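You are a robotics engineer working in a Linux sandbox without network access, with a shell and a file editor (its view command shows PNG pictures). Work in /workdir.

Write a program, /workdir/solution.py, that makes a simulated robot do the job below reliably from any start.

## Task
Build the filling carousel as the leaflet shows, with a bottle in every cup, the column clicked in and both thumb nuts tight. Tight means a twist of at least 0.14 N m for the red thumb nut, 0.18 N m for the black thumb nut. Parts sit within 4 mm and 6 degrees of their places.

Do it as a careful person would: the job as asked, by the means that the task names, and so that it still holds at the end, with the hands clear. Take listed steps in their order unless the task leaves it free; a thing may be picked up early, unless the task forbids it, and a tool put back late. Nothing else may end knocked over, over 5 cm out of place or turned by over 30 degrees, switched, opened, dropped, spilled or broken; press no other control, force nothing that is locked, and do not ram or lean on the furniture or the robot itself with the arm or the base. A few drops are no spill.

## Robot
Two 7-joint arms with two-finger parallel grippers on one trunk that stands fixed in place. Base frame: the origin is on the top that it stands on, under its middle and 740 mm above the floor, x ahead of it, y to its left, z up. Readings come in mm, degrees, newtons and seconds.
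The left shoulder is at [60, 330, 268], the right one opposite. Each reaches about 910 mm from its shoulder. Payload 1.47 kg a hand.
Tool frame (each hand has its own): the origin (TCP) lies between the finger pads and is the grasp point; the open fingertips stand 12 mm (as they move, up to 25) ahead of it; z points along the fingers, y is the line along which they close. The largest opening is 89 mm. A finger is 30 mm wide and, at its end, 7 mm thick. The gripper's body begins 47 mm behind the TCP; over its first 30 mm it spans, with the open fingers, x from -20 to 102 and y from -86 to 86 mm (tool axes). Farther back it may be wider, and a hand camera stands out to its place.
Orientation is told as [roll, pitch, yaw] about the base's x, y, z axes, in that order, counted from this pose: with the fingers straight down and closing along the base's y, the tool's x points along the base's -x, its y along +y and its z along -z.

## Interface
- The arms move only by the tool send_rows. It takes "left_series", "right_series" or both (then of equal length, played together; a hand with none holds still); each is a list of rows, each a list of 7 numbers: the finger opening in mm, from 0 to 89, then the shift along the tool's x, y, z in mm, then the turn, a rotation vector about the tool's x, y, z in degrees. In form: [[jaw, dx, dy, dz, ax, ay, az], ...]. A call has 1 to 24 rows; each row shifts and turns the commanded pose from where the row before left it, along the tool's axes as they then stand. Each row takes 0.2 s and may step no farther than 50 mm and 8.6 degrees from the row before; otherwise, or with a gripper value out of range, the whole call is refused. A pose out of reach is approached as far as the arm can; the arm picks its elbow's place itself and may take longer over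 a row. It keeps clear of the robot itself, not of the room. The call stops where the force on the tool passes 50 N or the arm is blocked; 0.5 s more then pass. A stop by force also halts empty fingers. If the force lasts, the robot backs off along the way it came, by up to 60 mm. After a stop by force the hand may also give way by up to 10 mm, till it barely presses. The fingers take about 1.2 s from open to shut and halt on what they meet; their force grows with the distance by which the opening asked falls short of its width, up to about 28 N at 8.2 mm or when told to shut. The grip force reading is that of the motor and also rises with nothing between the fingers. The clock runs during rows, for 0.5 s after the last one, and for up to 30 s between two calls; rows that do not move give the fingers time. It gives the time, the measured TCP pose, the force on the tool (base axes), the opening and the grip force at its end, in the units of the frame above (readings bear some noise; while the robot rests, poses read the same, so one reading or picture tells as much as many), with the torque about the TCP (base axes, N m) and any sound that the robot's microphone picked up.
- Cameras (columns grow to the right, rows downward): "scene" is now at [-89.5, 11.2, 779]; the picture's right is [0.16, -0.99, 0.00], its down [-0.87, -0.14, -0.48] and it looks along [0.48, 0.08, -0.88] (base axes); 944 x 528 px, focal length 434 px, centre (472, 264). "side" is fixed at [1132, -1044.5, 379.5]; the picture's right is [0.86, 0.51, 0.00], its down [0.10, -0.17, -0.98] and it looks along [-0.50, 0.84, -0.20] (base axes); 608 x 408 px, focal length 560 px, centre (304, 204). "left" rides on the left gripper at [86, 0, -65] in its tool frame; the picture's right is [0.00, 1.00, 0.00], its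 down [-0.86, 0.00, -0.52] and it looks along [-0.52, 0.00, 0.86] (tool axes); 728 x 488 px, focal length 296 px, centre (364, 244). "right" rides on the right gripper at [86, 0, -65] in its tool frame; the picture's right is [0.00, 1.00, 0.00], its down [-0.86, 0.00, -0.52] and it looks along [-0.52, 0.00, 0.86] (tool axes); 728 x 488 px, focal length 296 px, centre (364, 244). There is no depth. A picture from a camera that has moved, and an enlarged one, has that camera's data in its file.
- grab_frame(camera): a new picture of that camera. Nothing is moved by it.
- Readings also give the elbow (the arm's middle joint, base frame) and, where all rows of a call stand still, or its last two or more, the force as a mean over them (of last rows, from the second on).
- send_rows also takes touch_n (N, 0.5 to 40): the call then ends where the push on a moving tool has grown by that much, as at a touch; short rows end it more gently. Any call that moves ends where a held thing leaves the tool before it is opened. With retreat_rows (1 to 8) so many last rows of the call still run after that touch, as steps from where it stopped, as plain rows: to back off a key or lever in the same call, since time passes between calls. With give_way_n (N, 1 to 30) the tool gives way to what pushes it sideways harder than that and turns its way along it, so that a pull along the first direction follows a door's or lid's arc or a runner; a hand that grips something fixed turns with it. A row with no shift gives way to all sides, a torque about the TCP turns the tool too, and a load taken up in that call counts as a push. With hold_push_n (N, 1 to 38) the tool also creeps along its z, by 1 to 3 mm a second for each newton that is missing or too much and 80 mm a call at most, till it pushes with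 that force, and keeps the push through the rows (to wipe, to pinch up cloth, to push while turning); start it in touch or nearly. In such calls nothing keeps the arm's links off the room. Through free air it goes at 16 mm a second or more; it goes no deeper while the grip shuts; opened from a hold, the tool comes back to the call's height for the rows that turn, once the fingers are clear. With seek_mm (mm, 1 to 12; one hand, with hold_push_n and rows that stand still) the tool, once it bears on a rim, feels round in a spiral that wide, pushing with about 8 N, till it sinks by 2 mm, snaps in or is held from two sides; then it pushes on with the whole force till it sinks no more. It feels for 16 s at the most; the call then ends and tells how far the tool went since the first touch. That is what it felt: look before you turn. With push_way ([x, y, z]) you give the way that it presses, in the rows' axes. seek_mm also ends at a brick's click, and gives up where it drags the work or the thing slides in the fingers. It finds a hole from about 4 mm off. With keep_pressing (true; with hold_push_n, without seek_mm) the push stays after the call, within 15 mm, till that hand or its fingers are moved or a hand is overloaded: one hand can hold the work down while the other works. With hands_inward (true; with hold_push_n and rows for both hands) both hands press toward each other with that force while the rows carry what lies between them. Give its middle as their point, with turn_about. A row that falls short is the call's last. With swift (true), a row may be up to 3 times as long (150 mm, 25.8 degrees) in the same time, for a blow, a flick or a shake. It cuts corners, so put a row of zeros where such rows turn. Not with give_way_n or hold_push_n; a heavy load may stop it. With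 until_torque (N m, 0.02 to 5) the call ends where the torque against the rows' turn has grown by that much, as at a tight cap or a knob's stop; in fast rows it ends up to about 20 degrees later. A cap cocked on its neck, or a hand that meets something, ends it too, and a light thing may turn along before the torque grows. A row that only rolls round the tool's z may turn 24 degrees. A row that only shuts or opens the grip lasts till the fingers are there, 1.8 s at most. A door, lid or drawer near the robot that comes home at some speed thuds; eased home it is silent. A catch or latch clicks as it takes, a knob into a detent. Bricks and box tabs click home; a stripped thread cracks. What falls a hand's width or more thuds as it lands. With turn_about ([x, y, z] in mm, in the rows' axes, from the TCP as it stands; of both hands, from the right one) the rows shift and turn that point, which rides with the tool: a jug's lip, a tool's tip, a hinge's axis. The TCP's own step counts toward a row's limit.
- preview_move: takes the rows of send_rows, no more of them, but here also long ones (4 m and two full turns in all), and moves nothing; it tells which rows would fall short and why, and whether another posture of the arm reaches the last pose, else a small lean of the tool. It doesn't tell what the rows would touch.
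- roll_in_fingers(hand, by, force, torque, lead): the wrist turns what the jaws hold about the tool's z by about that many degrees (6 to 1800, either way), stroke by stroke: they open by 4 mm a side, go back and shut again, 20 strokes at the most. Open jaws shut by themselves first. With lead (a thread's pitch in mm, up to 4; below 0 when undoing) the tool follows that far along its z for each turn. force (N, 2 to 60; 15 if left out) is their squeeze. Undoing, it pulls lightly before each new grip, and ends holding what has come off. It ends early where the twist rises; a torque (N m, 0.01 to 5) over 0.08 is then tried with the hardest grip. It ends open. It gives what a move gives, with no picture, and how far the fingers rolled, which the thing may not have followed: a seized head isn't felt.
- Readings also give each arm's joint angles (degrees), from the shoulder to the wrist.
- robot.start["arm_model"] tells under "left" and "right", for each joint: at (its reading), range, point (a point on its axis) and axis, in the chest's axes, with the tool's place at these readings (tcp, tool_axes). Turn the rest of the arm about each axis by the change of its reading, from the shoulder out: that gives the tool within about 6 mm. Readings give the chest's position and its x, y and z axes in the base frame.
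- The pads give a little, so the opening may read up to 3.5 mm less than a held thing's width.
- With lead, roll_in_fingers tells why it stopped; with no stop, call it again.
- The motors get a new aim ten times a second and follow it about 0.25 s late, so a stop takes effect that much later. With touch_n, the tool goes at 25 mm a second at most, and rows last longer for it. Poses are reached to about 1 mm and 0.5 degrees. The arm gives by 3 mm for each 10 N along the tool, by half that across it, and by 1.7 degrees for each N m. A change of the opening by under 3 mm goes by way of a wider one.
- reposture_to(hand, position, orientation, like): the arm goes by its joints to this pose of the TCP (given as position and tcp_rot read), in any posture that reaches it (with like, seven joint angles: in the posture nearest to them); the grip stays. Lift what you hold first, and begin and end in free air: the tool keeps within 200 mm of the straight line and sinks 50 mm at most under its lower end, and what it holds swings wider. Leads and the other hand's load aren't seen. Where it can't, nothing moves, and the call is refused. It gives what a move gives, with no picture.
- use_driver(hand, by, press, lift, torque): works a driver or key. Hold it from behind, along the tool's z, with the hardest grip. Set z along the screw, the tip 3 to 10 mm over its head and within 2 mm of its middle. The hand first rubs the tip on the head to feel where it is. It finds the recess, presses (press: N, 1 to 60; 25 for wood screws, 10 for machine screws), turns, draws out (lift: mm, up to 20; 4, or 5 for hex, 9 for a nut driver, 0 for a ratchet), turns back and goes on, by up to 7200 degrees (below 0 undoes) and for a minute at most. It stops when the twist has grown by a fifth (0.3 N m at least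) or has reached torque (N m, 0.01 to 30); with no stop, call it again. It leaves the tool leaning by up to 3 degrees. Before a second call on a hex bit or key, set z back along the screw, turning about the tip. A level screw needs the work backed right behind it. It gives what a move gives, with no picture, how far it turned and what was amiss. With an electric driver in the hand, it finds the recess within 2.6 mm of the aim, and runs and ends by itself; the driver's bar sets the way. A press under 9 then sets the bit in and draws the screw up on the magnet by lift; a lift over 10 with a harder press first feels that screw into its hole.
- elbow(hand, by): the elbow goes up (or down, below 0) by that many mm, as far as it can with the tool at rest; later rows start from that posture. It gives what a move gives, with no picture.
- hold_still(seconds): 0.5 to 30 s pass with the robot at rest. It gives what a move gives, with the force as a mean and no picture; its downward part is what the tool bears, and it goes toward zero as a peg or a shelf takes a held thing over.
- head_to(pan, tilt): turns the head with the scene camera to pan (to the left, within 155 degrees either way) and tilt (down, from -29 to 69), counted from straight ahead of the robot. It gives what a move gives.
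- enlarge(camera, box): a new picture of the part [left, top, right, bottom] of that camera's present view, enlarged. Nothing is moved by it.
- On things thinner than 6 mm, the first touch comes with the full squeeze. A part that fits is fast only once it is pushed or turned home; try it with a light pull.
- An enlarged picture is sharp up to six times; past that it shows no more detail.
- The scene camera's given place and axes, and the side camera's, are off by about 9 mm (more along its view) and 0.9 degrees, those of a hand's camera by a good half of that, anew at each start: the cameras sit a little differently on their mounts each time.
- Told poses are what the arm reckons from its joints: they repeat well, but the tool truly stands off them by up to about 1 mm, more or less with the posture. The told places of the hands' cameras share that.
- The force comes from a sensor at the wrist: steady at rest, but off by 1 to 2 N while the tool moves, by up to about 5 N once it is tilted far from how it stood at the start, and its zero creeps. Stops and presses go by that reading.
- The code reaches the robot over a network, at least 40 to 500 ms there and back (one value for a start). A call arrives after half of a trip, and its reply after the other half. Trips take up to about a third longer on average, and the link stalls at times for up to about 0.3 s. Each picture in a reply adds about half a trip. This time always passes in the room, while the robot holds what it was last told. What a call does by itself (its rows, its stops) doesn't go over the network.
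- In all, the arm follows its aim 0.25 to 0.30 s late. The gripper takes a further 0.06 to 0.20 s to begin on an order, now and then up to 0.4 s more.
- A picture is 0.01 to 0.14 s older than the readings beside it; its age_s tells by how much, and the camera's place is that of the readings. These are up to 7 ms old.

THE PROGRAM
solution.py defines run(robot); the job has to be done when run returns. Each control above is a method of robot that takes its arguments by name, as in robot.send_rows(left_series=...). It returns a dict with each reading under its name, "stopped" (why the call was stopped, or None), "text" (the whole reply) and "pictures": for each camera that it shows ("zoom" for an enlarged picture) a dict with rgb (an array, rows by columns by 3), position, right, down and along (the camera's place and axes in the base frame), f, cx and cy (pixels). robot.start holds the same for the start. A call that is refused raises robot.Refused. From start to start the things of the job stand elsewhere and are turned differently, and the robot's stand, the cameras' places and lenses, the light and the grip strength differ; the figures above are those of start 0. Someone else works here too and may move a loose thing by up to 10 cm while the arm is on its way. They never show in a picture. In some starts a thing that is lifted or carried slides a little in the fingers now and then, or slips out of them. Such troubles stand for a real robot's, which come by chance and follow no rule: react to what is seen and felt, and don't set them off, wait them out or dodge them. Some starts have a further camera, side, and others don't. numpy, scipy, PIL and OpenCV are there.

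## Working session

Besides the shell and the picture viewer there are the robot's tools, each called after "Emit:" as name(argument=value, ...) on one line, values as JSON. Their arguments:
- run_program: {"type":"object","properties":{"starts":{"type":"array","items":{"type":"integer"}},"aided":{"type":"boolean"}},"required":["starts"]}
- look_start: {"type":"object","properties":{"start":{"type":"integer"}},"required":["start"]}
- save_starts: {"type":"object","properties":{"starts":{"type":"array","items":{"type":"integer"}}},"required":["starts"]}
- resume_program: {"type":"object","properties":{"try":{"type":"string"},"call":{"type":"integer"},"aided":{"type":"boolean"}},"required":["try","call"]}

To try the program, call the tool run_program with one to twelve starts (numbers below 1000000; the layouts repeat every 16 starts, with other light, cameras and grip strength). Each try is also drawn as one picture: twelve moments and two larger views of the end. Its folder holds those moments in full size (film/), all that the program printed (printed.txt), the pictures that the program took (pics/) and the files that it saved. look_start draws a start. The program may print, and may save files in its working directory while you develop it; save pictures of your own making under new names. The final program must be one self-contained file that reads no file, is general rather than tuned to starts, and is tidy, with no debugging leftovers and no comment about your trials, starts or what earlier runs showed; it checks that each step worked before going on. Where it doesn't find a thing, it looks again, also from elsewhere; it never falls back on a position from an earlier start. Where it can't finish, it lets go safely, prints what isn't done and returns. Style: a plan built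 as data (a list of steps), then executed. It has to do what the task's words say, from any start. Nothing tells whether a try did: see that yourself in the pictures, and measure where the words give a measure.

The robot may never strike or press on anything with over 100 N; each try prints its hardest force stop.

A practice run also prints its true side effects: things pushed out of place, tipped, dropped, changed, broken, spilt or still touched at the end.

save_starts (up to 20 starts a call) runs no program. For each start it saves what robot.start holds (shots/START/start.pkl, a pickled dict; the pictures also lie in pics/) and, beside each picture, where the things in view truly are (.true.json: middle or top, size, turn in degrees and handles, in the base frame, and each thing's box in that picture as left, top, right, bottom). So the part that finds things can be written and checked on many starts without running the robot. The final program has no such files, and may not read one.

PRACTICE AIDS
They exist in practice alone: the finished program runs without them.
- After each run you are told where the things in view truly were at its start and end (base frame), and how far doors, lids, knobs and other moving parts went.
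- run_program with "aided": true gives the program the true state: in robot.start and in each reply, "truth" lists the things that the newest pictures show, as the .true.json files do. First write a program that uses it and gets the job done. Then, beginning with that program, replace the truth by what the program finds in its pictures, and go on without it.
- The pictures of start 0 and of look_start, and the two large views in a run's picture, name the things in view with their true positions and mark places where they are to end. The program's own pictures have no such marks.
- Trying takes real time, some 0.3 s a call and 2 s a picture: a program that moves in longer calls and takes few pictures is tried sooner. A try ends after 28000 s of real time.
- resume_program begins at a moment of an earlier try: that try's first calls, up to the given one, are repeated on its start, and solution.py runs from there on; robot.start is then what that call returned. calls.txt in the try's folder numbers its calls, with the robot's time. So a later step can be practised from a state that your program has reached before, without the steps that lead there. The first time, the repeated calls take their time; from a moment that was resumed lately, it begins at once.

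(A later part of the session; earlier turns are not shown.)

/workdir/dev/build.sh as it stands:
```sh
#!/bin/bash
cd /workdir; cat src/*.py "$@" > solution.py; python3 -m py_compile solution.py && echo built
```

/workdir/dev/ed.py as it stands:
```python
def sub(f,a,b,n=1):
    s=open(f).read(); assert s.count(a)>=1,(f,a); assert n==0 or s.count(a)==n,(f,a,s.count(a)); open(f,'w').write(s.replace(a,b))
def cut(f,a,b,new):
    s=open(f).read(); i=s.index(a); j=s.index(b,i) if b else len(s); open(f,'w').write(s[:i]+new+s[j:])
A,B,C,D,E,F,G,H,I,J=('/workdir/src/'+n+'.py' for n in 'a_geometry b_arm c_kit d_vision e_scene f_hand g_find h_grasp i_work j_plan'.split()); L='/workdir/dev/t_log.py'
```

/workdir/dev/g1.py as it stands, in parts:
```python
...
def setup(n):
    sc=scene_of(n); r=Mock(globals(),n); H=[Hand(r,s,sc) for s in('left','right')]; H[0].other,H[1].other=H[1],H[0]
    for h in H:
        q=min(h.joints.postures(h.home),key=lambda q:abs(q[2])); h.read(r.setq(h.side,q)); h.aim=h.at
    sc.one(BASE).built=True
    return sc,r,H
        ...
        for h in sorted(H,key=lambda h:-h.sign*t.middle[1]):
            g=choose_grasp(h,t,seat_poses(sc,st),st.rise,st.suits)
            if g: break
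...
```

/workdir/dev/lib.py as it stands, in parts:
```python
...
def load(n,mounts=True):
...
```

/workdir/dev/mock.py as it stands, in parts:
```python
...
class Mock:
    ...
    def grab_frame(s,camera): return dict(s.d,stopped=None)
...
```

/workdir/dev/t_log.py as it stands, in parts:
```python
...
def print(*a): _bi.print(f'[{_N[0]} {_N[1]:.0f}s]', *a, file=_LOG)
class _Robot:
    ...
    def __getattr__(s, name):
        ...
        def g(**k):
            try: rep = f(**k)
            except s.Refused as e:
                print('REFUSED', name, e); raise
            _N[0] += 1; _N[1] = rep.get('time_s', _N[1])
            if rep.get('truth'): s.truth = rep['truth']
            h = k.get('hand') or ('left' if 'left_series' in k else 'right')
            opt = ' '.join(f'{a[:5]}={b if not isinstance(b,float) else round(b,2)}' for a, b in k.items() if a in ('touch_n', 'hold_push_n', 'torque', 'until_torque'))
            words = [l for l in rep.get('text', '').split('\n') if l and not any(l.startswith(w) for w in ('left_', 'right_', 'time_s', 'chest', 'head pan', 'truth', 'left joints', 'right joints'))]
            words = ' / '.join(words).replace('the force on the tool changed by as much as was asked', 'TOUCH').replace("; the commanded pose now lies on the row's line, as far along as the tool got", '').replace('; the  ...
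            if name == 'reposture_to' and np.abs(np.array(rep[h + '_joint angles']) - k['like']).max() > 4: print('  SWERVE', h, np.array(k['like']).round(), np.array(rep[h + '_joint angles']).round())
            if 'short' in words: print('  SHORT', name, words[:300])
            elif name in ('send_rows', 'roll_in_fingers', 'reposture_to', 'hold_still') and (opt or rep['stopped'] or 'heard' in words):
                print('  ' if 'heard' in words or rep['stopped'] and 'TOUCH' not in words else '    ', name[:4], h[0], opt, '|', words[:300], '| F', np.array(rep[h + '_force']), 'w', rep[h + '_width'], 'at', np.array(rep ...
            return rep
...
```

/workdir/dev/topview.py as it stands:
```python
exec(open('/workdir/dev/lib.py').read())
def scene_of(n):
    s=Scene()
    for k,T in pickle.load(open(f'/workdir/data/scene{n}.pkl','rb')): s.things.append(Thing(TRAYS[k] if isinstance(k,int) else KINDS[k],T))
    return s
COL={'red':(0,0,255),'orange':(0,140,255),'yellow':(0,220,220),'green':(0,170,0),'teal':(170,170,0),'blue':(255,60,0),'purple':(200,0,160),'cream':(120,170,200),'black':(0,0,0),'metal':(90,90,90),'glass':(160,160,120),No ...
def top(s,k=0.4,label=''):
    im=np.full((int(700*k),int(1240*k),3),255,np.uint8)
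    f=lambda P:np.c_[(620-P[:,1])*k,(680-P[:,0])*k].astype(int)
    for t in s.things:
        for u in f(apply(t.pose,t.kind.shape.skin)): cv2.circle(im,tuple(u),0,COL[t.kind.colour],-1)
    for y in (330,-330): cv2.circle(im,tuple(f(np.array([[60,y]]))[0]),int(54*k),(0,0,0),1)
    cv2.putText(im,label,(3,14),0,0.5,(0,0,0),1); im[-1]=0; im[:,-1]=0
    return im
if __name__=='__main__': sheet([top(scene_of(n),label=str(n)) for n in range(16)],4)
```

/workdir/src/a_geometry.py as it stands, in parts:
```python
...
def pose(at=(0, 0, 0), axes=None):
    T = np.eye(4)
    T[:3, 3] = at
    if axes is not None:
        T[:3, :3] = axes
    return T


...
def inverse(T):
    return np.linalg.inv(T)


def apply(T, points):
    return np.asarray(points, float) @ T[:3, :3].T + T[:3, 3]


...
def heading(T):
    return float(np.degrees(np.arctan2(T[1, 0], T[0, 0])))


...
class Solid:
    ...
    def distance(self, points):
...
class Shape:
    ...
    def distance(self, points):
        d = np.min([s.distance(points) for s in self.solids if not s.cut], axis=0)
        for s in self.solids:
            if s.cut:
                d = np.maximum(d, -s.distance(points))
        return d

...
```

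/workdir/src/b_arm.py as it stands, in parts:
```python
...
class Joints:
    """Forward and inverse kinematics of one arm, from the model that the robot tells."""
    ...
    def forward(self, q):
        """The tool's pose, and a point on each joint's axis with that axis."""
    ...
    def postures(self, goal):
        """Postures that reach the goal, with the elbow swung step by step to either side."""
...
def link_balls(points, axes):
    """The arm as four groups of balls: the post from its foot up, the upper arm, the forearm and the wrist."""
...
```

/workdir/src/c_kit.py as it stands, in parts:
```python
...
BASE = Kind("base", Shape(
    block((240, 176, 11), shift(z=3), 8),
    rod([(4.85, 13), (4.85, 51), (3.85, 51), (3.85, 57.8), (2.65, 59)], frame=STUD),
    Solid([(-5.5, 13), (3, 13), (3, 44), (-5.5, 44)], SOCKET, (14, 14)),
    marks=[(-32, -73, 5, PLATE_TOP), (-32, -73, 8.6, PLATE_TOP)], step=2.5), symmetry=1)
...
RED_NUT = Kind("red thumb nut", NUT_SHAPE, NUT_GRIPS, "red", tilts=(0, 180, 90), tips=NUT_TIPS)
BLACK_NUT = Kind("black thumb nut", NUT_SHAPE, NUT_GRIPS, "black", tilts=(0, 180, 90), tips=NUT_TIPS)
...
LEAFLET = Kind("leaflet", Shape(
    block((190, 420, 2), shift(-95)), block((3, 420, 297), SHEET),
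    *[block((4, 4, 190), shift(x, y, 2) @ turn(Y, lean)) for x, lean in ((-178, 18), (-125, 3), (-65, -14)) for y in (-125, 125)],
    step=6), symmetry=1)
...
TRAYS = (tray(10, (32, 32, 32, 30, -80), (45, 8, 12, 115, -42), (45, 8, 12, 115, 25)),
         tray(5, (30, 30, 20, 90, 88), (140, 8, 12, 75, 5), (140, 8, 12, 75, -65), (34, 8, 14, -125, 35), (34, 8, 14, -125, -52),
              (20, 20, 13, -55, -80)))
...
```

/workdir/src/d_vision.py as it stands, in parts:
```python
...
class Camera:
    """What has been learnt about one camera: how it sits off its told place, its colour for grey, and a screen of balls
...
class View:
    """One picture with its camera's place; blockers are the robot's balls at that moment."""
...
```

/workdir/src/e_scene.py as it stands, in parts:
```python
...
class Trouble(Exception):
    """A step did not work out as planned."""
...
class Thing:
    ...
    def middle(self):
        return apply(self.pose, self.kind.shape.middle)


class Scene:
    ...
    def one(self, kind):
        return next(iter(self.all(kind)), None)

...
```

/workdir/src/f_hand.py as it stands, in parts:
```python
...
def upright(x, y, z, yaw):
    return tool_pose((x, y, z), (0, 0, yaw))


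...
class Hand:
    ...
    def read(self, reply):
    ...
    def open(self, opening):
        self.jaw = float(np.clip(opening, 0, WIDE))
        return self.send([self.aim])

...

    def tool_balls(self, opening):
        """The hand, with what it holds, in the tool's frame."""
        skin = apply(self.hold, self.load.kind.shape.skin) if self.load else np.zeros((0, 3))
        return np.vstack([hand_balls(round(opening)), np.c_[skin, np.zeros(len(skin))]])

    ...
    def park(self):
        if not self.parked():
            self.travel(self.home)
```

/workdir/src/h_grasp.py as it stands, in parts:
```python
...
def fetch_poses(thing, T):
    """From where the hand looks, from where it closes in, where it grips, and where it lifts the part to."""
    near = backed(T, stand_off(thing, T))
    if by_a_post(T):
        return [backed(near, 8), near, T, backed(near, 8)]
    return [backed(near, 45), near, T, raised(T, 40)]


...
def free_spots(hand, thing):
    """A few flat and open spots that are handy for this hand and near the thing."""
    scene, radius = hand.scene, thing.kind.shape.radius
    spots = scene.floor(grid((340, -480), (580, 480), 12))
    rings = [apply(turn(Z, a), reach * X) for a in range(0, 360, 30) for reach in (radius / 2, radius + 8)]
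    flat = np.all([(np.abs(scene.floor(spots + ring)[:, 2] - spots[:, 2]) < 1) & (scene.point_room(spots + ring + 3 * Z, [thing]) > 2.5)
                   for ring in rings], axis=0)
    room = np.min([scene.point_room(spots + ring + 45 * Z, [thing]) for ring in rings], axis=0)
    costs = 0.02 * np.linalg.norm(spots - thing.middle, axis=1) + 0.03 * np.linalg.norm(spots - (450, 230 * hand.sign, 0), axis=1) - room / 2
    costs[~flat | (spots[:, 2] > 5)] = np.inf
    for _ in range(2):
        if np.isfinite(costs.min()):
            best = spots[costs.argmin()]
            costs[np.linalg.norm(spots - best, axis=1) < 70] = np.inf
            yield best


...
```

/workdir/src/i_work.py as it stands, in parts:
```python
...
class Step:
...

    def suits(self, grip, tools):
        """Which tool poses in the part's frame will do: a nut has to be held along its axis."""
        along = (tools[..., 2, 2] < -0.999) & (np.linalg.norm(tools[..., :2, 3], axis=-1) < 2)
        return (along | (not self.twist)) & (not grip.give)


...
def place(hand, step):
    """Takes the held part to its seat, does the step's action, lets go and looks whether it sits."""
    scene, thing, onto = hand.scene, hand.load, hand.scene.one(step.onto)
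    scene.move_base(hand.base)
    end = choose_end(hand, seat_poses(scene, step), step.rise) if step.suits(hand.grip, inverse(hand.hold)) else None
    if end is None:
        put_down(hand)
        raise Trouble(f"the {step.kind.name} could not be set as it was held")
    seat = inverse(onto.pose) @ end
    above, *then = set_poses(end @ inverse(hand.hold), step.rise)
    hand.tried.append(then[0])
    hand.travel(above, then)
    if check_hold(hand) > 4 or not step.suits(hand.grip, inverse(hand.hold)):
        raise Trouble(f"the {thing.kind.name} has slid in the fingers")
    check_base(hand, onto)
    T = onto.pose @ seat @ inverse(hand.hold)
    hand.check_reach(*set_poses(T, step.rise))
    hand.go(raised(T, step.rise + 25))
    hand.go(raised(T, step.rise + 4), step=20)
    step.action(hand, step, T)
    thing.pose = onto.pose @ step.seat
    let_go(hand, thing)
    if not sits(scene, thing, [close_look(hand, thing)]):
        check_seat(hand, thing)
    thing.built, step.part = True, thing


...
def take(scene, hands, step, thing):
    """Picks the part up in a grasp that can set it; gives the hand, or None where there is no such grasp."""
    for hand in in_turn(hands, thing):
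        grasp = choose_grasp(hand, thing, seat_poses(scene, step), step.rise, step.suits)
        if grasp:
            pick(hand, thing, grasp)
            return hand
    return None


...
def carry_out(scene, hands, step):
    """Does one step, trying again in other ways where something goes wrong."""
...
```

View /workdir/v/a.png

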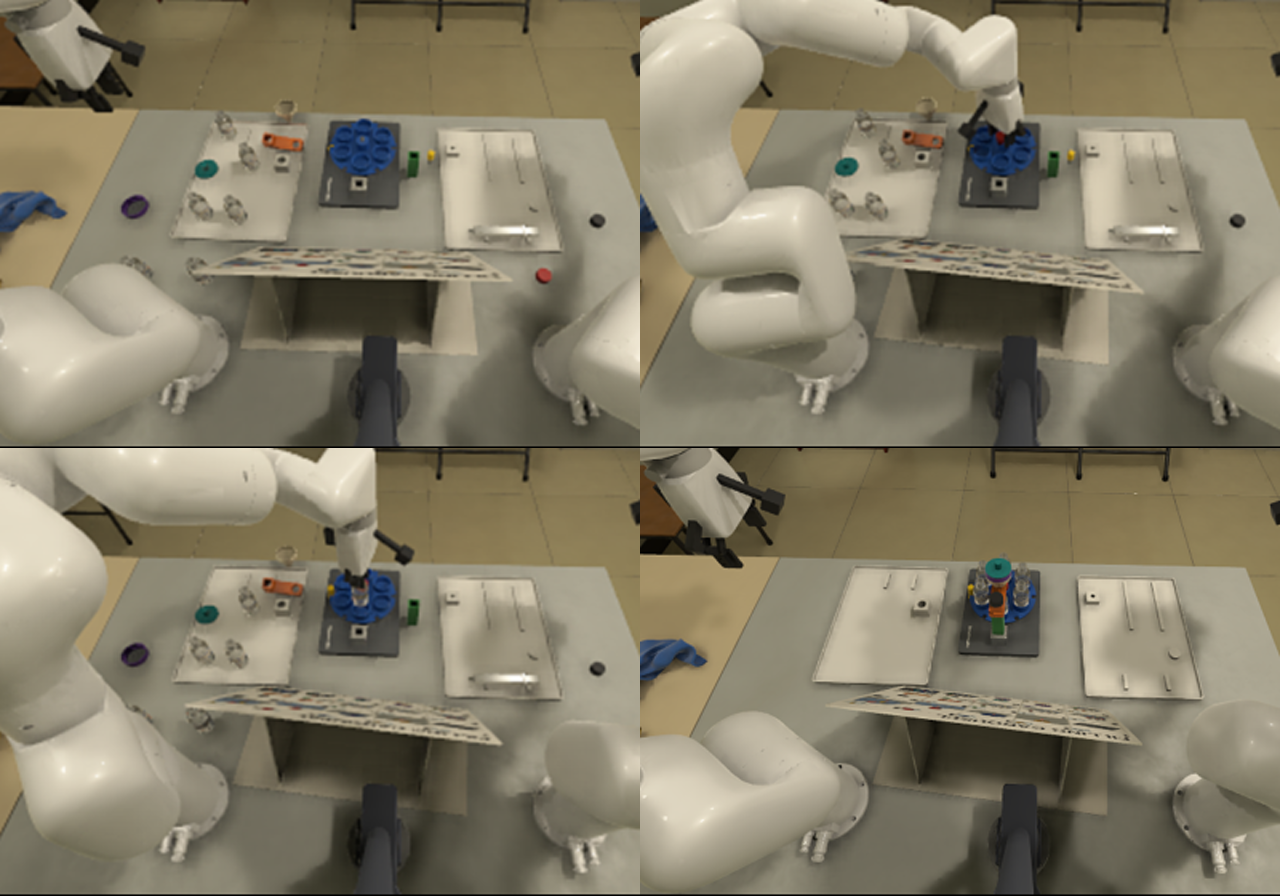

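```bash
cd /workdir; cat > /tmp/r.py <<'EOF'
import sys; _a=sys.argv; sys.argv=['x']; __name__='x'
exec(open('/workdir/dev/g1.py').read())
for n in range(16):
    sc=scene_of(n); print(n,'leaflet',sc.one(LEAFLET).pose[:2,3].round(),'base',sc.one(BASE).middle[:2].round(),round(heading(sc.one(BASE).pose)),'red',sc.one(RED_NUT).middle.round(),'black',sc.one(BLACK_NUT).middle.round(),'tray',sc.one(TRAYS[1]).pose[:2,3].round())
sc,r,H=setup(1); h=H[0]
for d in range(640,780,10):
    T=upright(60+d*0.5,330-d*0.866,25,90)
    print(d,[len(list(h.postures(fetch_poses(sc.one(RED_NUT),upright(60+d*0.5,330-d*0.866,28,yaw))[0],34,[upright(60+d*0.5,330-d*0.866,28,yaw)]))) for yaw in (0,90,270)])
EOF
OMP_NUM_THREADS=1 python3 /tmp/r.py
```

```text
0 leaflet [258.  39.] base [433.  64.] 91 red [ 130. -207.    8.] black [ 533. -111.    8.] tray [ 425. -247.]
1 leaflet [265. -61.] base [386. -40.] 94 red [ 198. -334.    8.] black [ 542. -175.    8.] tray [ 439. -370.]
2 leaflet [260.  52.] base [418.  29.] 97 red [ 326. -429.    8.] black [ 404. -186.   12.] tray [ 434. -248.]
3 leaflet [257.  15.] base [414.  36.] 90 red [ 429. -159.   12.] black [294. -74.   8.] tray [ 424. -250.]
4 leaflet [258.  36.] base [414.  36.] 91 red [ 506. -435.    8.] black [ 248. -271.    8.] tray [ 444. -258.]
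5 leaflet [255.  35.] base [378.  52.] 86 red [ 369. -218.   12.] black [ 152. -225.    8.] tray [ 436. -267.]
6 leaflet [261.  38.] base [478.  55.] 179 red [ 214. -315.    8.] black [ 338. -454.    8.] tray [ 425. -247.]
7 leaflet [261.  37.] base [393.  52.] 90 red [ 158. -264.    8.] black [ 220. -230.    8.] tray [ 426. -247.]
8 leaflet [259. -12.] base [392.  -1.] 99 red [ 403. -210.   12.] black [ 550. -112.    8.] tray [ 440. -294.]
9 leaflet [260.  36.] base [412. -12.] 180 red [ 186. -231.    8.] black [ 202. -292.    8.] tray [ 425. -246.]
10 leaflet [266. -61.] base [451. -63.] -87 red [ 205. -353.    9.] black [ 297. -151.    8.] tray [ 444. -364.]
11 leaflet [254.  30.] base [378.  53.] 88 red [ 386. -379.    8.] black [ 313. -427.    8.] tray [ 442. -207.]
12 leaflet [265. -57.] base [394. -60.] 92 red [ 397. -255.   12.] black [ 566. -119.    8.] tray [ 437. -345.]
13 leaflet [261.   6.] base [453.  35.] 93 red [ 448. -171.   12.] black [ 386. -162.   12.] tray [ 434. -231.]
14 leaflet [259. -10.] base [512.  12.] 85 red [ 233. -296.    8.] black [ 482. -263.   12.] tray [ 425. -295.]
15 leaflet [258.  37.] base [389.  54.] 88 red [ 415. -442.    8.] black [ 395. -260.   12.] tray [ 426. -247.]
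640 [13, 13, 7]
650 [13, 13, 7]
660 [12, 12, 7]
670 [11, 11, 6]
680 [11, 11, 6]
690 [10, 10, 5]
700 [9, 10, 5]
710 [9, 9, 5]
720 [0, 0, 0]
730 [0, 0, 0]
740 [0, 0, 0]
750 [0, 0, 0]
760 [0, 0, 0]
770 [0, 0, 0]
```

```bash
cd /workdir; python3 - <<'EOF'
exec(open('/workdir/dev/ed.py').read())
sub(I, '''    def suits(self, grip, tools):
        """Which tool poses in the part's frame will do: a nut has to be held along its axis."""
        along = (tools[..., 2, 2] < -0.999) & (np.linalg.norm(tools[..., :2, 3], axis=-1) < 2)
        return (along | (not self.twist)) & (not grip.give)
''', '''    def suits(self, hand, grip, tools):
        """Which tool poses in the part's frame will do: a nut has to be held along its axis, by a hand that may roll it."""
        along = (tools[..., 2, 2] < -0.999) & (np.linalg.norm(tools[..., :2, 3], axis=-1) < 2) & hand.may_roll()
        return (along | (not self.twist)) & (not grip.give)
''')
sub(I, "step.suits(hand.grip, inverse(hand.hold))", "step.suits(hand, hand.grip, inverse(hand.hold))", 2)
sub(I, "step.rise, step.suits)", "step.rise, partial(step.suits, hand))")
sub(F, '''    def tool_balls(self, opening):''', '''    def may_roll(self):
        """Whether the shoulder, which swings inward by itself while the fingers roll a nut, then stays off the leaflet."""
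        return self.sign * self.scene.one(LEAFLET).middle[1] < 12

    def tool_balls(self, opening):''')
sub(H, '''    costs[~flat | (spots[:, 2] > 5)] = np.inf
''', '''    if not hand.may_roll():
        costs += 0.3 * np.maximum(np.linalg.norm(spots - hand.other.joints.points[0] * (1, 1, 0), axis=1) - 670, 0)
    costs[~flat | (spots[:, 2] > 5)] = np.inf
''')
sub(H, '''"""A few flat and open spots that are handy for this hand and near the thing."""''', '''"""A few flat and open spots near the thing that are handy for this hand, and for the other if that has to roll the nuts."""''')
EOF
head -32 src/a_geometry.py; sed -i 's/st.rise,st.suits)/st.rise,partial(st.suits,h))/' dev/g1.py
```

```text
import copy
import itertools
from collections.abc import Callable
from contextlib import suppress
from dataclasses import dataclass
from functools import cached_property, lru_cache

import cv2
import numpy as np
from scipy.spatial.distance import cdist
from scipy.spatial.transform import Rotation

X, Y, Z = np.eye(3)


# ---------------------------------------------------------------- poses (4 x 4, mm and degrees)

def pose(at=(0, 0, 0), axes=None):
    T = np.eye(4)
    T[:3, 3] = at
    if axes is not None:
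        T[:3, :3] = axes
    return T


def shift(x=0.0, y=0.0, z=0.0):
    return pose((x, y, z))


def raised(T, by):
    return shift(z=by) @ T
```

```bash
cd /workdir; python3 - <<'EOF'
exec(open('/workdir/dev/ed.py').read())
sub(A, "from functools import cached_property, lru_cache", "from functools import cached_property, lru_cache, partial")
sub(L, "(opt or rep['stopped'] or 'heard' in words)", "(opt or rep['stopped'] or 'heard' in words or 'leant' in words)")
sub(L, "print('  ' if 'heard' in words or", "print('  ' if 'heard' in words or 'leant' in words or")
EOF
python3 - <<'EOF'
import cv2,glob,numpy as np,os
ims=[]
for run in sorted(glob.glob('/workdir/runs/04[2348]*')):
    fs=sorted(glob.glob(run+'/film/*')); a,b=[cv2.imread(f,0)[130:380,140:490] for f in (fs[0],fs[-1])]
    im=np.dstack([a,b,b]); cv2.putText(im,os.path.basename(run),(3,12),0,0.45,(0,0,255),1); ims.append(im)
cv2.imwrite('/workdir/v/a.png',np.vstack([np.hstack(ims[k:k+4]) for k in range(0,16,4)]))
EOF
```

```text
(no output)
```

View /workdir/v/a.png

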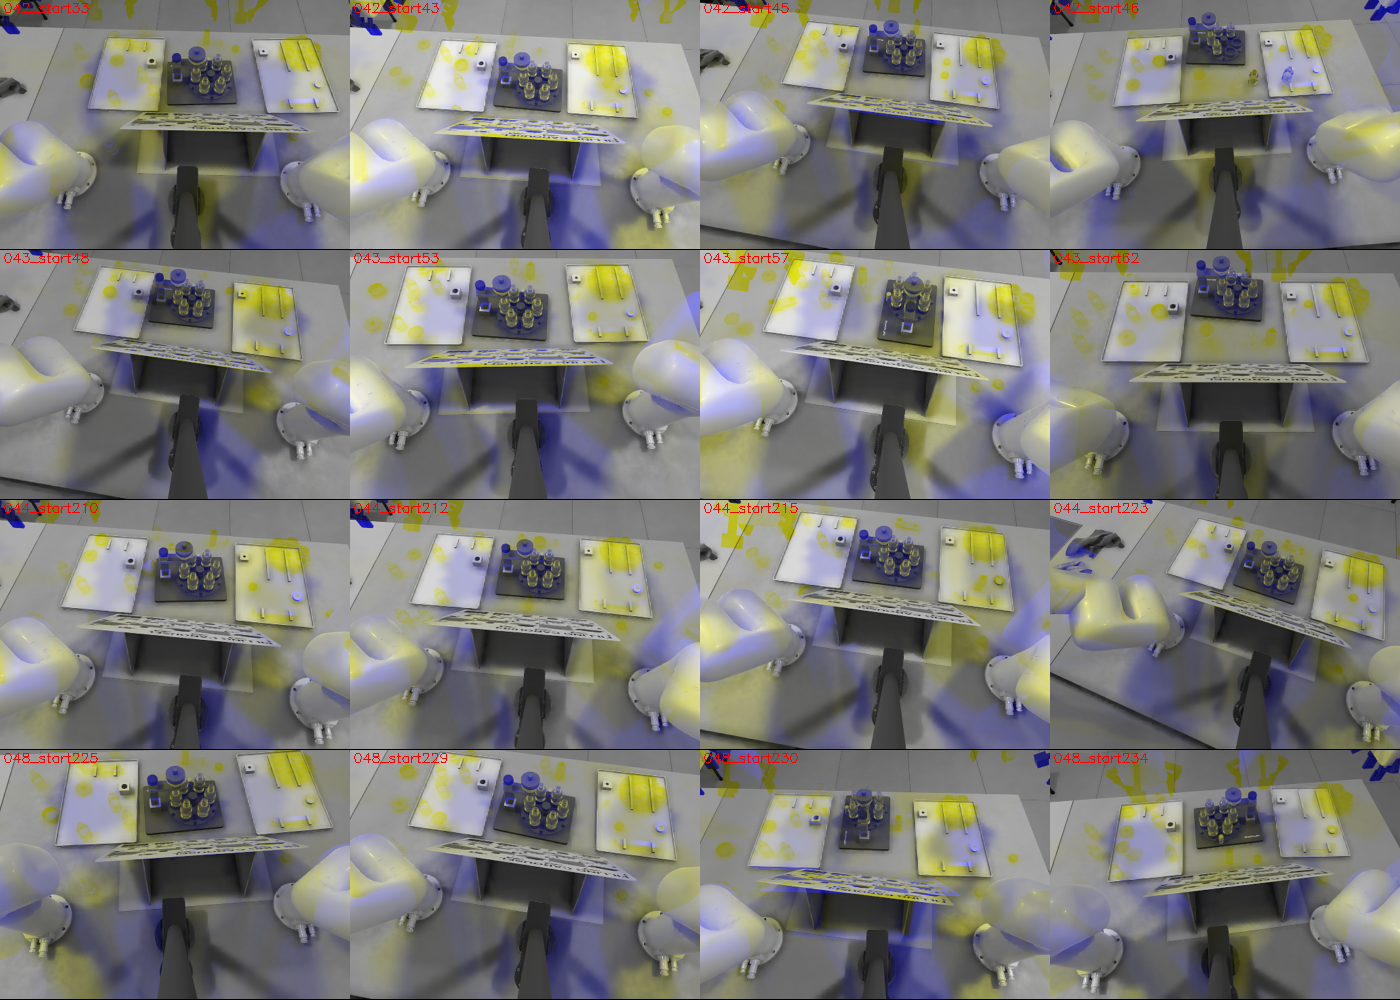

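```bash
cd /workdir; python3 - <<'EOF'
import cv2,glob,numpy as np,os
ims=[]
for run in ['042_start43','043_start53','044_start210']:
    fs=sorted(glob.glob('/workdir/runs/'+run+'/film/*')); F=[cv2.imread(f,0)[225:290,170:460] for f in fs]
    col=[]
    for k in (3,5,6,7,8,9,10,11):
        im=cv2.resize(np.dstack([F[0],F[k],F[k]]),None,fx=1.6,fy=1.6,interpolation=cv2.INTER_CUBIC); cv2.putText(im,run+' '+os.path.basename(fs[k]),(3,12),0,0.45,(0,0,255),1); col.append(im)
    ims.append(np.vstack(col))
cv2.imwrite('/workdir/v/a.png',np.hstack(ims))
EOF
```

```text
(no output)
```

View /workdir/v/a.png

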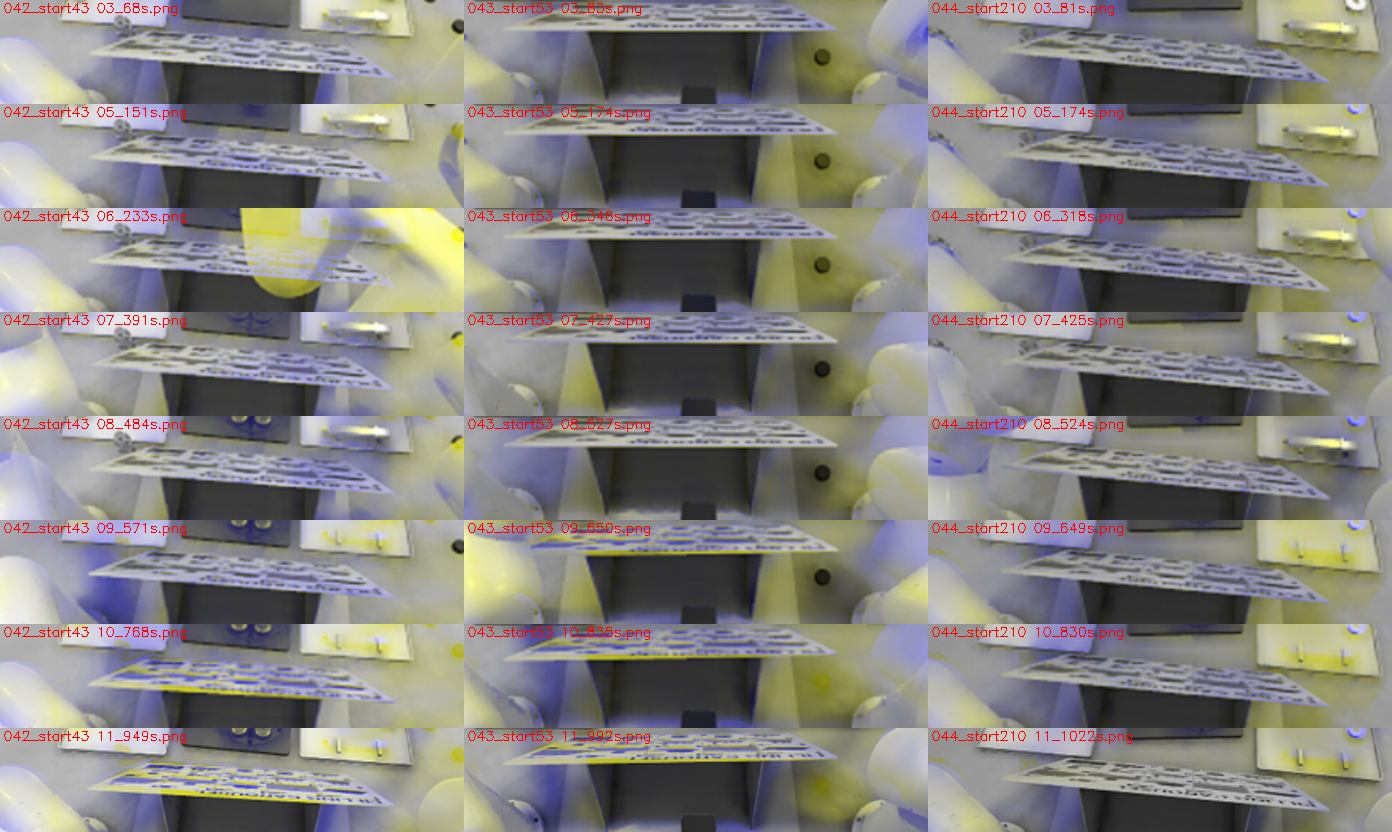

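```bash
cd /workdir; for a in "042_start43 571 768" "043_start53 527 650"; do set -- $a; echo $1; awk -F'[][ s]' -v a=$2 -v b=$3 '$3>=a && $3<=b' runs/$1/log.txt | grep "SWERVE\|DRIFT\|==" | cut -c1-150; done; echo; grep -h "SWERVE\|DRIFT" runs/04[2348]*/log.txt | python3 -c "
import sys,re,numpy as np
rows=[]
for l in sys.stdin:
    v=re.findall(r'\[([-\d. ]+)\]',l)[-2:]; a,b=[np.array(x.split(),float) for x in v]; rows.append((l.split()[2][0],l.split()[3][0],a,b))
print(len(rows))
for k,s,a,b in sorted(rows,key=lambda r:r[3][0]-r[2][0])[:14]: print(k,s,a,b)
print()
for k,s,a,b in [r for r in rows if -60<r[3][0]<12 and r[3][0]<r[2][0]-5][:30]: print(k,s,a,b)
"
```

```text
042_start43
[320 581s] == spacer tube [ 408. -233.   39.] t0 right cost 4.1 w24 slant 0 tip [-12.   -0.   47.5] 1cpu
[322 586s]   SWERVE right [  96.  -20.  -46.  132.  -53.   61. -104.] [  91.  -19.  -43.  133.  -52.   59. -105.]
[346 617s] == funnel arm [554. 293.  27.] t8 left cost 3.6 w25.6 slant 8 tip [-0.  0. 14.] 1cpu
[370 644s] == black thumb nut [ 314. -429.    9.] t0 right cost 3.4 w27.3 slant 0 tip [-0.   0.   2.5] 0cpu
043_start53
[300 555s] == column [ 311. -268.   22.] t90 right cost 9.8 w16 slant 45 tip [ 4.   0.  62.5] 1cpu
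[303 562s]   SWERVE right [ 36.  -5.  -8. 134. -22.  77.  70.] [ 30.  -5.  -2. 134. -21.  77.  69.]
[304 565s]   SWERVE right [ 51.   4.   0. 138. -28.  77. 156.] [ 40.   4.  11. 138. -28.  77. 157.]
[327 595s] == spacer tube [541. -13.  35.] t0 right cost 4.2 w24 slant 0 tip [-12.   -0.   47.5] 1cpu
[329 600s]   SWERVE right [ 63.   0.  14. 100.   0.  80. -57.] [ 58.  -0.  19. 100.  -0.  80. -57.]
[354 635s] == funnel arm [567. 345.  26.] t0 left cost 3.3 w25.6 slant 0 tip [-0.  0. 14.] 0cpu
[356 640s]   SWERVE left [ 52.  -9. -60. 120.  -1.  79.  -2.] [ 48.  -8. -57. 120.   0.  79.  -3.]

202
D l [  1.  46.  54.  81. -38.  73. -22.] [-106.  -46.  126.   80.   37.   73.  -63.]
S l [ 98.   0. -56. 100.   0.  80. 122.] [ 42.   0.  -0. 100.  -0.  80. 122.]
S l [ 78.   0. -80. 100.   0.  80. 153.] [ 44.  -0. -46. 100.  -0.  80. 153.]
S l [ 68.   0. -35. 100.   0.  80.  25.] [ 39.   0.  -6. 100.  -0.  80.  25.]
S l [ 76.   0. -67. 104.   4.  79.  55.] [ 53.   0. -45. 104.   4.  79.  56.]
S l [  31.   -3.  -23.  126.  -10.   54. -114.] [  15.   -3.   -8.  126.   -9.   54. -115.]
S l [  7.  -1.  -0. 139.  -0.  42. -98.] [ -8.  -1.  14. 138.   0.  42. -98.]
S r [  87.   -1.  -38.  123.  -45.   52. -103.] [  73.   -1.  -24.  123.  -45.   52. -104.]
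S r [ 34.  -2.  18. 133. -41.  57. 110.] [ 22.  -2.  30. 133. -40.  57. 110.]
S r [ 51.   4.   0. 138. -28.  77. 156.] [ 40.   4.  11. 138. -28.  77. 157.]
S r [ 26.  -2.   0. 131. -18.  77.  67.] [ 15.  -1.  11. 130. -18.  78.  67.]
S l [ 73.   1. -54. 109.   8.  78. -42.] [ 62.   1. -43. 109.   8.  78. -42.]
S r [ 43.  -3. -13. 132. -18.  77.  69.] [ 32.  -3.  -2. 132. -17.  77.  69.]
S l [ 53.   0. -23. 100.   0.  80.  -1.] [ 43.  -0. -13. 100.   0.  80.  -2.]

S l [ -24.   -3.   36.  117.   -8.   72. -119.] [ -30.   -3.   42.  117.   -8.   72. -120.]
S r [   5.   -3.   26.  123.  -28.   64. -133.] [  -2.   -4.   33.  124.  -27.   64. -133.]
S l [ -23.   -3.   35.  117.   -8.   72. -120.] [ -30.   -3.   43.  117.   -7.   72. -120.]
S l [  7.  -1.  -0. 139.  -0.  42. -98.] [ -8.  -1.  14. 138.   0.  42. -98.]
S r [  6.   2.   0. 110.   0.  67. -62.] [  0.   2.   5. 110.  -0.  67. -62.]
```

```bash
cd /workdir; cat > dev/lobe.py <<'EOF'
# room between each arm's links and the leaflet at the logged views
exec(open('/workdir/dev/lib.py').read())
for run in sys.argv[1:]:
    run=os.path.basename(run)
    ns=sorted(int(os.path.basename(f)[:-4]) for f in glob.glob(f'/workdir/runs/{run}/views/*.pkl'))
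    s0=pickle.load(open(f'/workdir/shots/{int(run.split("start")[1])%16}/start.pkl','rb')); out=[]
    for n in ns:
        d=pickle.load(open(f'/workdir/runs/{run}/views/{n}.pkl','rb')); J=Joints(s0,d['side']); Lp=next(T for k,T,b in d['things'] if k=='leaflet')
        T,p,a=J.forward(d['q']); rows=link_balls(p,a)[1]; r=(LEAFLET.shape.distance(apply(inverse(Lp),rows[:,:3]))-rows[:,3]).min()
        if r<12: out.append(f"{n}{d['side'][0]} {r:.0f} {d['q'][:3].round().astype(int)}")
    print(run,round(Lp[1,3]),' | '.join(out))
EOF
python3 dev/lobe.py runs/04[2348]*; python3 - <<'EOF'
import pickle,glob,os,numpy as np
for run,a,b in (('042_start43',344,372),('043_start53',352,380)):
    for n in range(a,b):
        f=f'/workdir/runs/{run}/views/{n}.pkl'
        if os.path.exists(f): d=pickle.load(open(f,'rb')); print(run,n,d['side'],d['q'].round(),d['at'][:3,3].round())
    os.system(f"sed -n '{a},{b}p' /workdir/runs/{run}/calls.txt | tr '\n' ';'")
EOF
```

```text
042_start33 -59 
042_start43 27 
042_start45 10 252l 12 [ 12 -29 -50]
042_start46 -11 
043_start48 37 
043_start53 35 
043_start57 37 
043_start62 -13 
044_start210 38 
044_start212 38 
044_start215 36 
044_start223 38 
048_start225 -60 
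048_start229 33 
048_start230 37 
048_start234 -59 
344 613.3 s reposture_to;345 615.0 s reposture_to;346 616.8 s reposture_to;347 618.6 s send_rows;348 620.2 s reposture_to;349 621.5 s reposture_to;350 621.6 s enlarge;351 621.9 s preview_move;352 622.9 s send_rows;353 623.0 s enlarge;354 624.0 s send_rows;355 625.8 s send_rows;356 627.7 s send_rows;357 628.8 s send_rows;358 629.8 s send_rows;359 633.5 s send_rows;360 633.6 s enlarge;361 633.8 s grab_frame;362 634.0 s enlarge;363 634.4 s preview_move;364 635.2 s send_rows;365 636.2 s send_rows;366 639.1 s send_rows;367 640.1 s send_rows;368 641.3 s send_rows;369 641.4 s enlarge;370 644.0 s reposture_to;371 645.6 s send_rows;372 647.2 s reposture_to;352 628.8 s reposture_to;353 631.8 s reposture_to;354 634.9 s reposture_to;355 637.1 s send_rows;356 639.6 s reposture_to;357 642.0 s reposture_to;358 644.5 s reposture_to;359 644.5 s enlarge;360 644.9 s preview_move;361 645.9 s send_rows;362 646.0 s enlarge;363 646.9 s send_rows;364 648.8 s send_rows;365 650.4 s send_rows;366 651.3 s send_rows;367 652.3 s send_rows;368 657.8 s send_rows;369 659.4 s send_rows;370 659.5 s enlarge;371 659.7 s grab_frame;372 659.9 s enlarge;373 660.1 s preview_move;374 660.9 s send_rows;375 661.9 s send_rows;376 664.7 s send_rows;377 665.9 s send_rows;378 667.1 s send_rows;379 667.2 s enlarge;380 668.4 s reposture_to;042_start43 350 left [ 54.   7. -55. 132.  19.  42. -29.] [516. 314. 122.]
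042_start43 353 left [ 44.  17. -47. 130.  39.  43. -48.] [522. 315.  76.]
042_start43 360 left [ 67. -22. -32. 135. -13.  64. -50.] [380. 136. 226.]
042_start43 361 left [ 67. -22. -32. 135. -13.  64. -50.] [380. 136. 226.]
042_start43 362 left [ 67. -22. -32. 135. -13.  64. -50.] [380. 136. 226.]
042_start43 369 left [ 65. -20. -32. 138. -12.  60. -51.] [380. 136. 209.]
043_start53 359 left [ 66.  50. -80. 110.  54.  70. 166.] [578. 316. 126.]
043_start53 362 left [ 64.  53. -75. 112.  58.  65. 165.] [578. 316.  81.]
043_start53 370 left [ 155.   28. -130.  134.   23.   67.    7.] [383. 134. 226.]
043_start53 371 left [ 155.   28. -130.  134.   23.   67.    7.] [383. 134. 226.]
043_start53 372 left [ 155.   28. -130.  134.   23.   67.    7.] [383. 134. 226.]
043_start53 379 left [ 154.   28. -128.  136.   24.   64.    6.] [384. 134. 210.]
```

```bash
cd /workdir; sed -n '349,354p' runs/043_start53/calls.txt; cat > /tmp/cfg.py <<'EOF'

RES = {627: ('043_start53', 359)}
def RES_DO(scene, hands, plan):
    r = hands[0].robot.r
    ref = cv2.imread('/workdir/runs/043_start53/pics/000_scene.png', 0).astype(np.float32)
    V = View(_pk.load(open('/workdir/shots/5/start.pkl','rb'))['pictures']['scene'], Camera('scene'))
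    def snap(tag):
        p = r.grab_frame(camera='scene')['pictures']['scene']; cv2.imwrite(f'sc_{_N[0]}.png', p['rgb'][..., ::-1]); print('snap', tag, hands[0].q.round())
    snap('start')
    rd = Hand.read
    def read(self, reply):
        out = rd(self, reply)
        if self.side == 'left' and _N[0] < 14: snap('')
        return out
    Hand.read = read
    step = next(s for s in plan if not s.part)
    carry_out(scene, hands, step); hands[0].park(); snap('end')
    raise Trouble('done')
EOF
dev/build.sh dev/t_log.py /tmp/cfg.py dev/t_res.py
```

```text
349 626.0 s send_rows
350 627.2 s send_rows
351 627.3 s enlarge
352 628.8 s reposture_to
353 631.8 s reposture_to
354 634.9 s reposture_to
built
```

Emit:
resume_program(try="043_start53", call=351)

```text
start 53: the program ran to its end; ended at 674 s after 41 calls; force stops 0; side effects: none; picture: runs/049_start53/film.png
truly, at the start (base frame, mm): carousel base middle [377.0, 51.0, 30.0], turned 86.0 degrees; thrust ring middle [382.0, -348.0, 16.0], turned 91.0 degrees; turntable middle [511.0, -295.0, 27.0], turned 91.0 degrees; index pin middle [445.0, -176.0, 26.0], turned -81.0 degrees; ruled bottle middle [472.0, 307.0, 44.0], turned -176.0 degrees; ruled bottle middle [185.0, 449.0, 40.0], turned 5.0 degrees; ruled bottle middle [327.0, 402.0, 44.0], turned -11.0 degrees; ruled bottle middle [565.0, 45.0, 40.0], turned 29.0 degrees; ruled bottle middle [402.0, 365.0, 44.0], turned 1.0 degrees; ruled bottle middle [463.0, 385.0, 44.0], turned -40.0 degrees; spacer tube middle [541.0, -13.0, 35.0], turned 46.0 degrees; funnel arm middle [567.0, 346.0, 27.0], turned -70.0 degrees; collar funnel middle [280.0, 329.0, 33.0], turned -80.0 degrees; strainer middle [473.0, 522.0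, 9.0], turned -34.0 degrees; dust lid middle [341.0, 499.0, 13.0], turned 29.0 degrees; square column middle [311.0, -269.0, 22.0], turned -60.0 degrees
truly, at the end (base frame, mm): carousel base middle [377.0, 51.0, 30.0], turned 86.0 degrees; thrust ring middle [374.0, 20.0, 17.0], turned 92.0 degrees; turntable middle [374.0, 19.0, 34.0], turned 86.0 degrees; index pin middle [447.0, 14.0, 26.0], turned -85.0 degrees; ruled bottle middle [332.0, 47.0, 63.0], turned 165.0 degrees; ruled bottle middle [422.0, 42.0, 63.0], turned 11.0 degrees; ruled bottle middle [418.0, -10.0, 63.0], turned -38.0 degrees; ruled bottle middle [378.0, 70.0, 63.0], turned 40.0 degrees; ruled bottle middle [371.0, -33.0, 63.0], turned -5.0 degrees; ruled bottle middle [328.0, -4.0, 63.0], turned -23.0 degrees; spacer tube middle [383.0, 134.0, 85.0], turned 85.0 degrees; funnel arm middle [381.0, 102.0, 135.0], turned 86.0 degrees; collar funnel middle [280.0, 329.0, 33.0], turned -80.0 degrees; strainer middle [473.0, 522.0, 9.0], turned -34.0 degrees; dust lid middle [341.0, 499.0, 13.0], turned 29.0 degrees; square column middle [383.0, 134.0, 87.0], turned -4.0 degrees
calls 34 sim 674 cpu 3 real 44 MB 157
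```

```bash
cd /workdir; cat runs/049*/log.txt | cut -c1-200; python3 - <<'EOF'
import cv2,glob,numpy as np,os
ref=cv2.imread('/workdir/runs/043_start53/pics/000_scene.png',0)
fs=sorted(glob.glob('/workdir/runs/049*/sc_*.png'),key=lambda f:int(f.split('_')[-1][:-4]))
ims=[]
for f in fs[:12]:
    b=cv2.imread(f,0); im=np.dstack([ref,b,b])[250:480,130:590].copy(); cv2.putText(im,os.path.basename(f),(3,12),0,0.45,(0,0,255),1); ims.append(im)
while len(ims)%3: ims.append(ims[0]*0)
cv2.imwrite('/workdir/v/a.png',np.vstack([np.hstack(ims[k:k+3]) for k in range(0,len(ims),3)]))
EOF
```

```text
[2 0s] snap start [ 44. -39. -50. 125. -29.  84. -85.]
[5 635s] == funnel arm [567. 345.  26.] t0 left cost 3.3 w25.6 slant 0 tip [-0.  0. 14.] 0cpu
[6 638s] snap  [ 44. -39. -50. 125. -29.  84. -85.]
[7 640s] snap  [ 48.  -8. -58. 120.  -0.  79.  -2.]
[8 643s] snap  [ 58.  20. -69. 115.  26.  75.  83.]
[9 645s] snap  [ 67.  50. -80. 111.  54.  70. 166.]
[10 645s]      track [ 0.1  0.7  0.6  0.  -0.   0.1] 0.84 1.00
[12 647s] snap  [ 64.  53. -75. 112.  58.  65. 164.]
[13 647s]      track [ 0. -0.  0.  0. -0. -0.] 0.84 0.98
[15 650s]      send l touch=7 |  | F [ 0.3 -0.1  0.4] w 45.5 at [577.8 316.5  50.7]
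[17 652s]      send l touch=12 |  | F [ 0.5 -0.3  0. ] w 26.0 at [577.6 316.3  58.5]
[21 660s]      hold funnel arm [-0.8  0.3 -0.5 -0.1 -0.2 -0.1] w 26.0  g [-0.  0.  1.] 0.76 0.79
[23 660s]      base [ 0.2 -0.1  0. ] onto [ 0.5 -0.3  0.   0.  -0.   0.3]
[27 666s]      send l touch=6 | row 2 (left hand): TOUCH | F [-0.1 -0.1  1. ] w 26.0 at [383.8 134.3 158.5]
[27 666s]      sink 0.4
[30 668s]      sits funnel arm [ 0.3 -0.2 -0.3  1.5  0.1  0.4] 0.74 0.92 
[31 669s]   SWERVE left [ 153.   30. -130.  133.   24.   70.    6.] [ 148.   33. -127.  132.   27.   71.    3.]
[32 671s]   SWERVE left [ 117.    7. -103.  130.    6.   75.  -24.] [ 113.    9. -100.  130.    8.   75.  -26.]
[34 674s] snap end [ 44. -39. -50. 125. -29.  84. -85.]
[34 674s] Giving up: done
[34 674s] Not done: black thumb nut, funnel, strainer, lid
[34 674s] END [34, 673.9]
```

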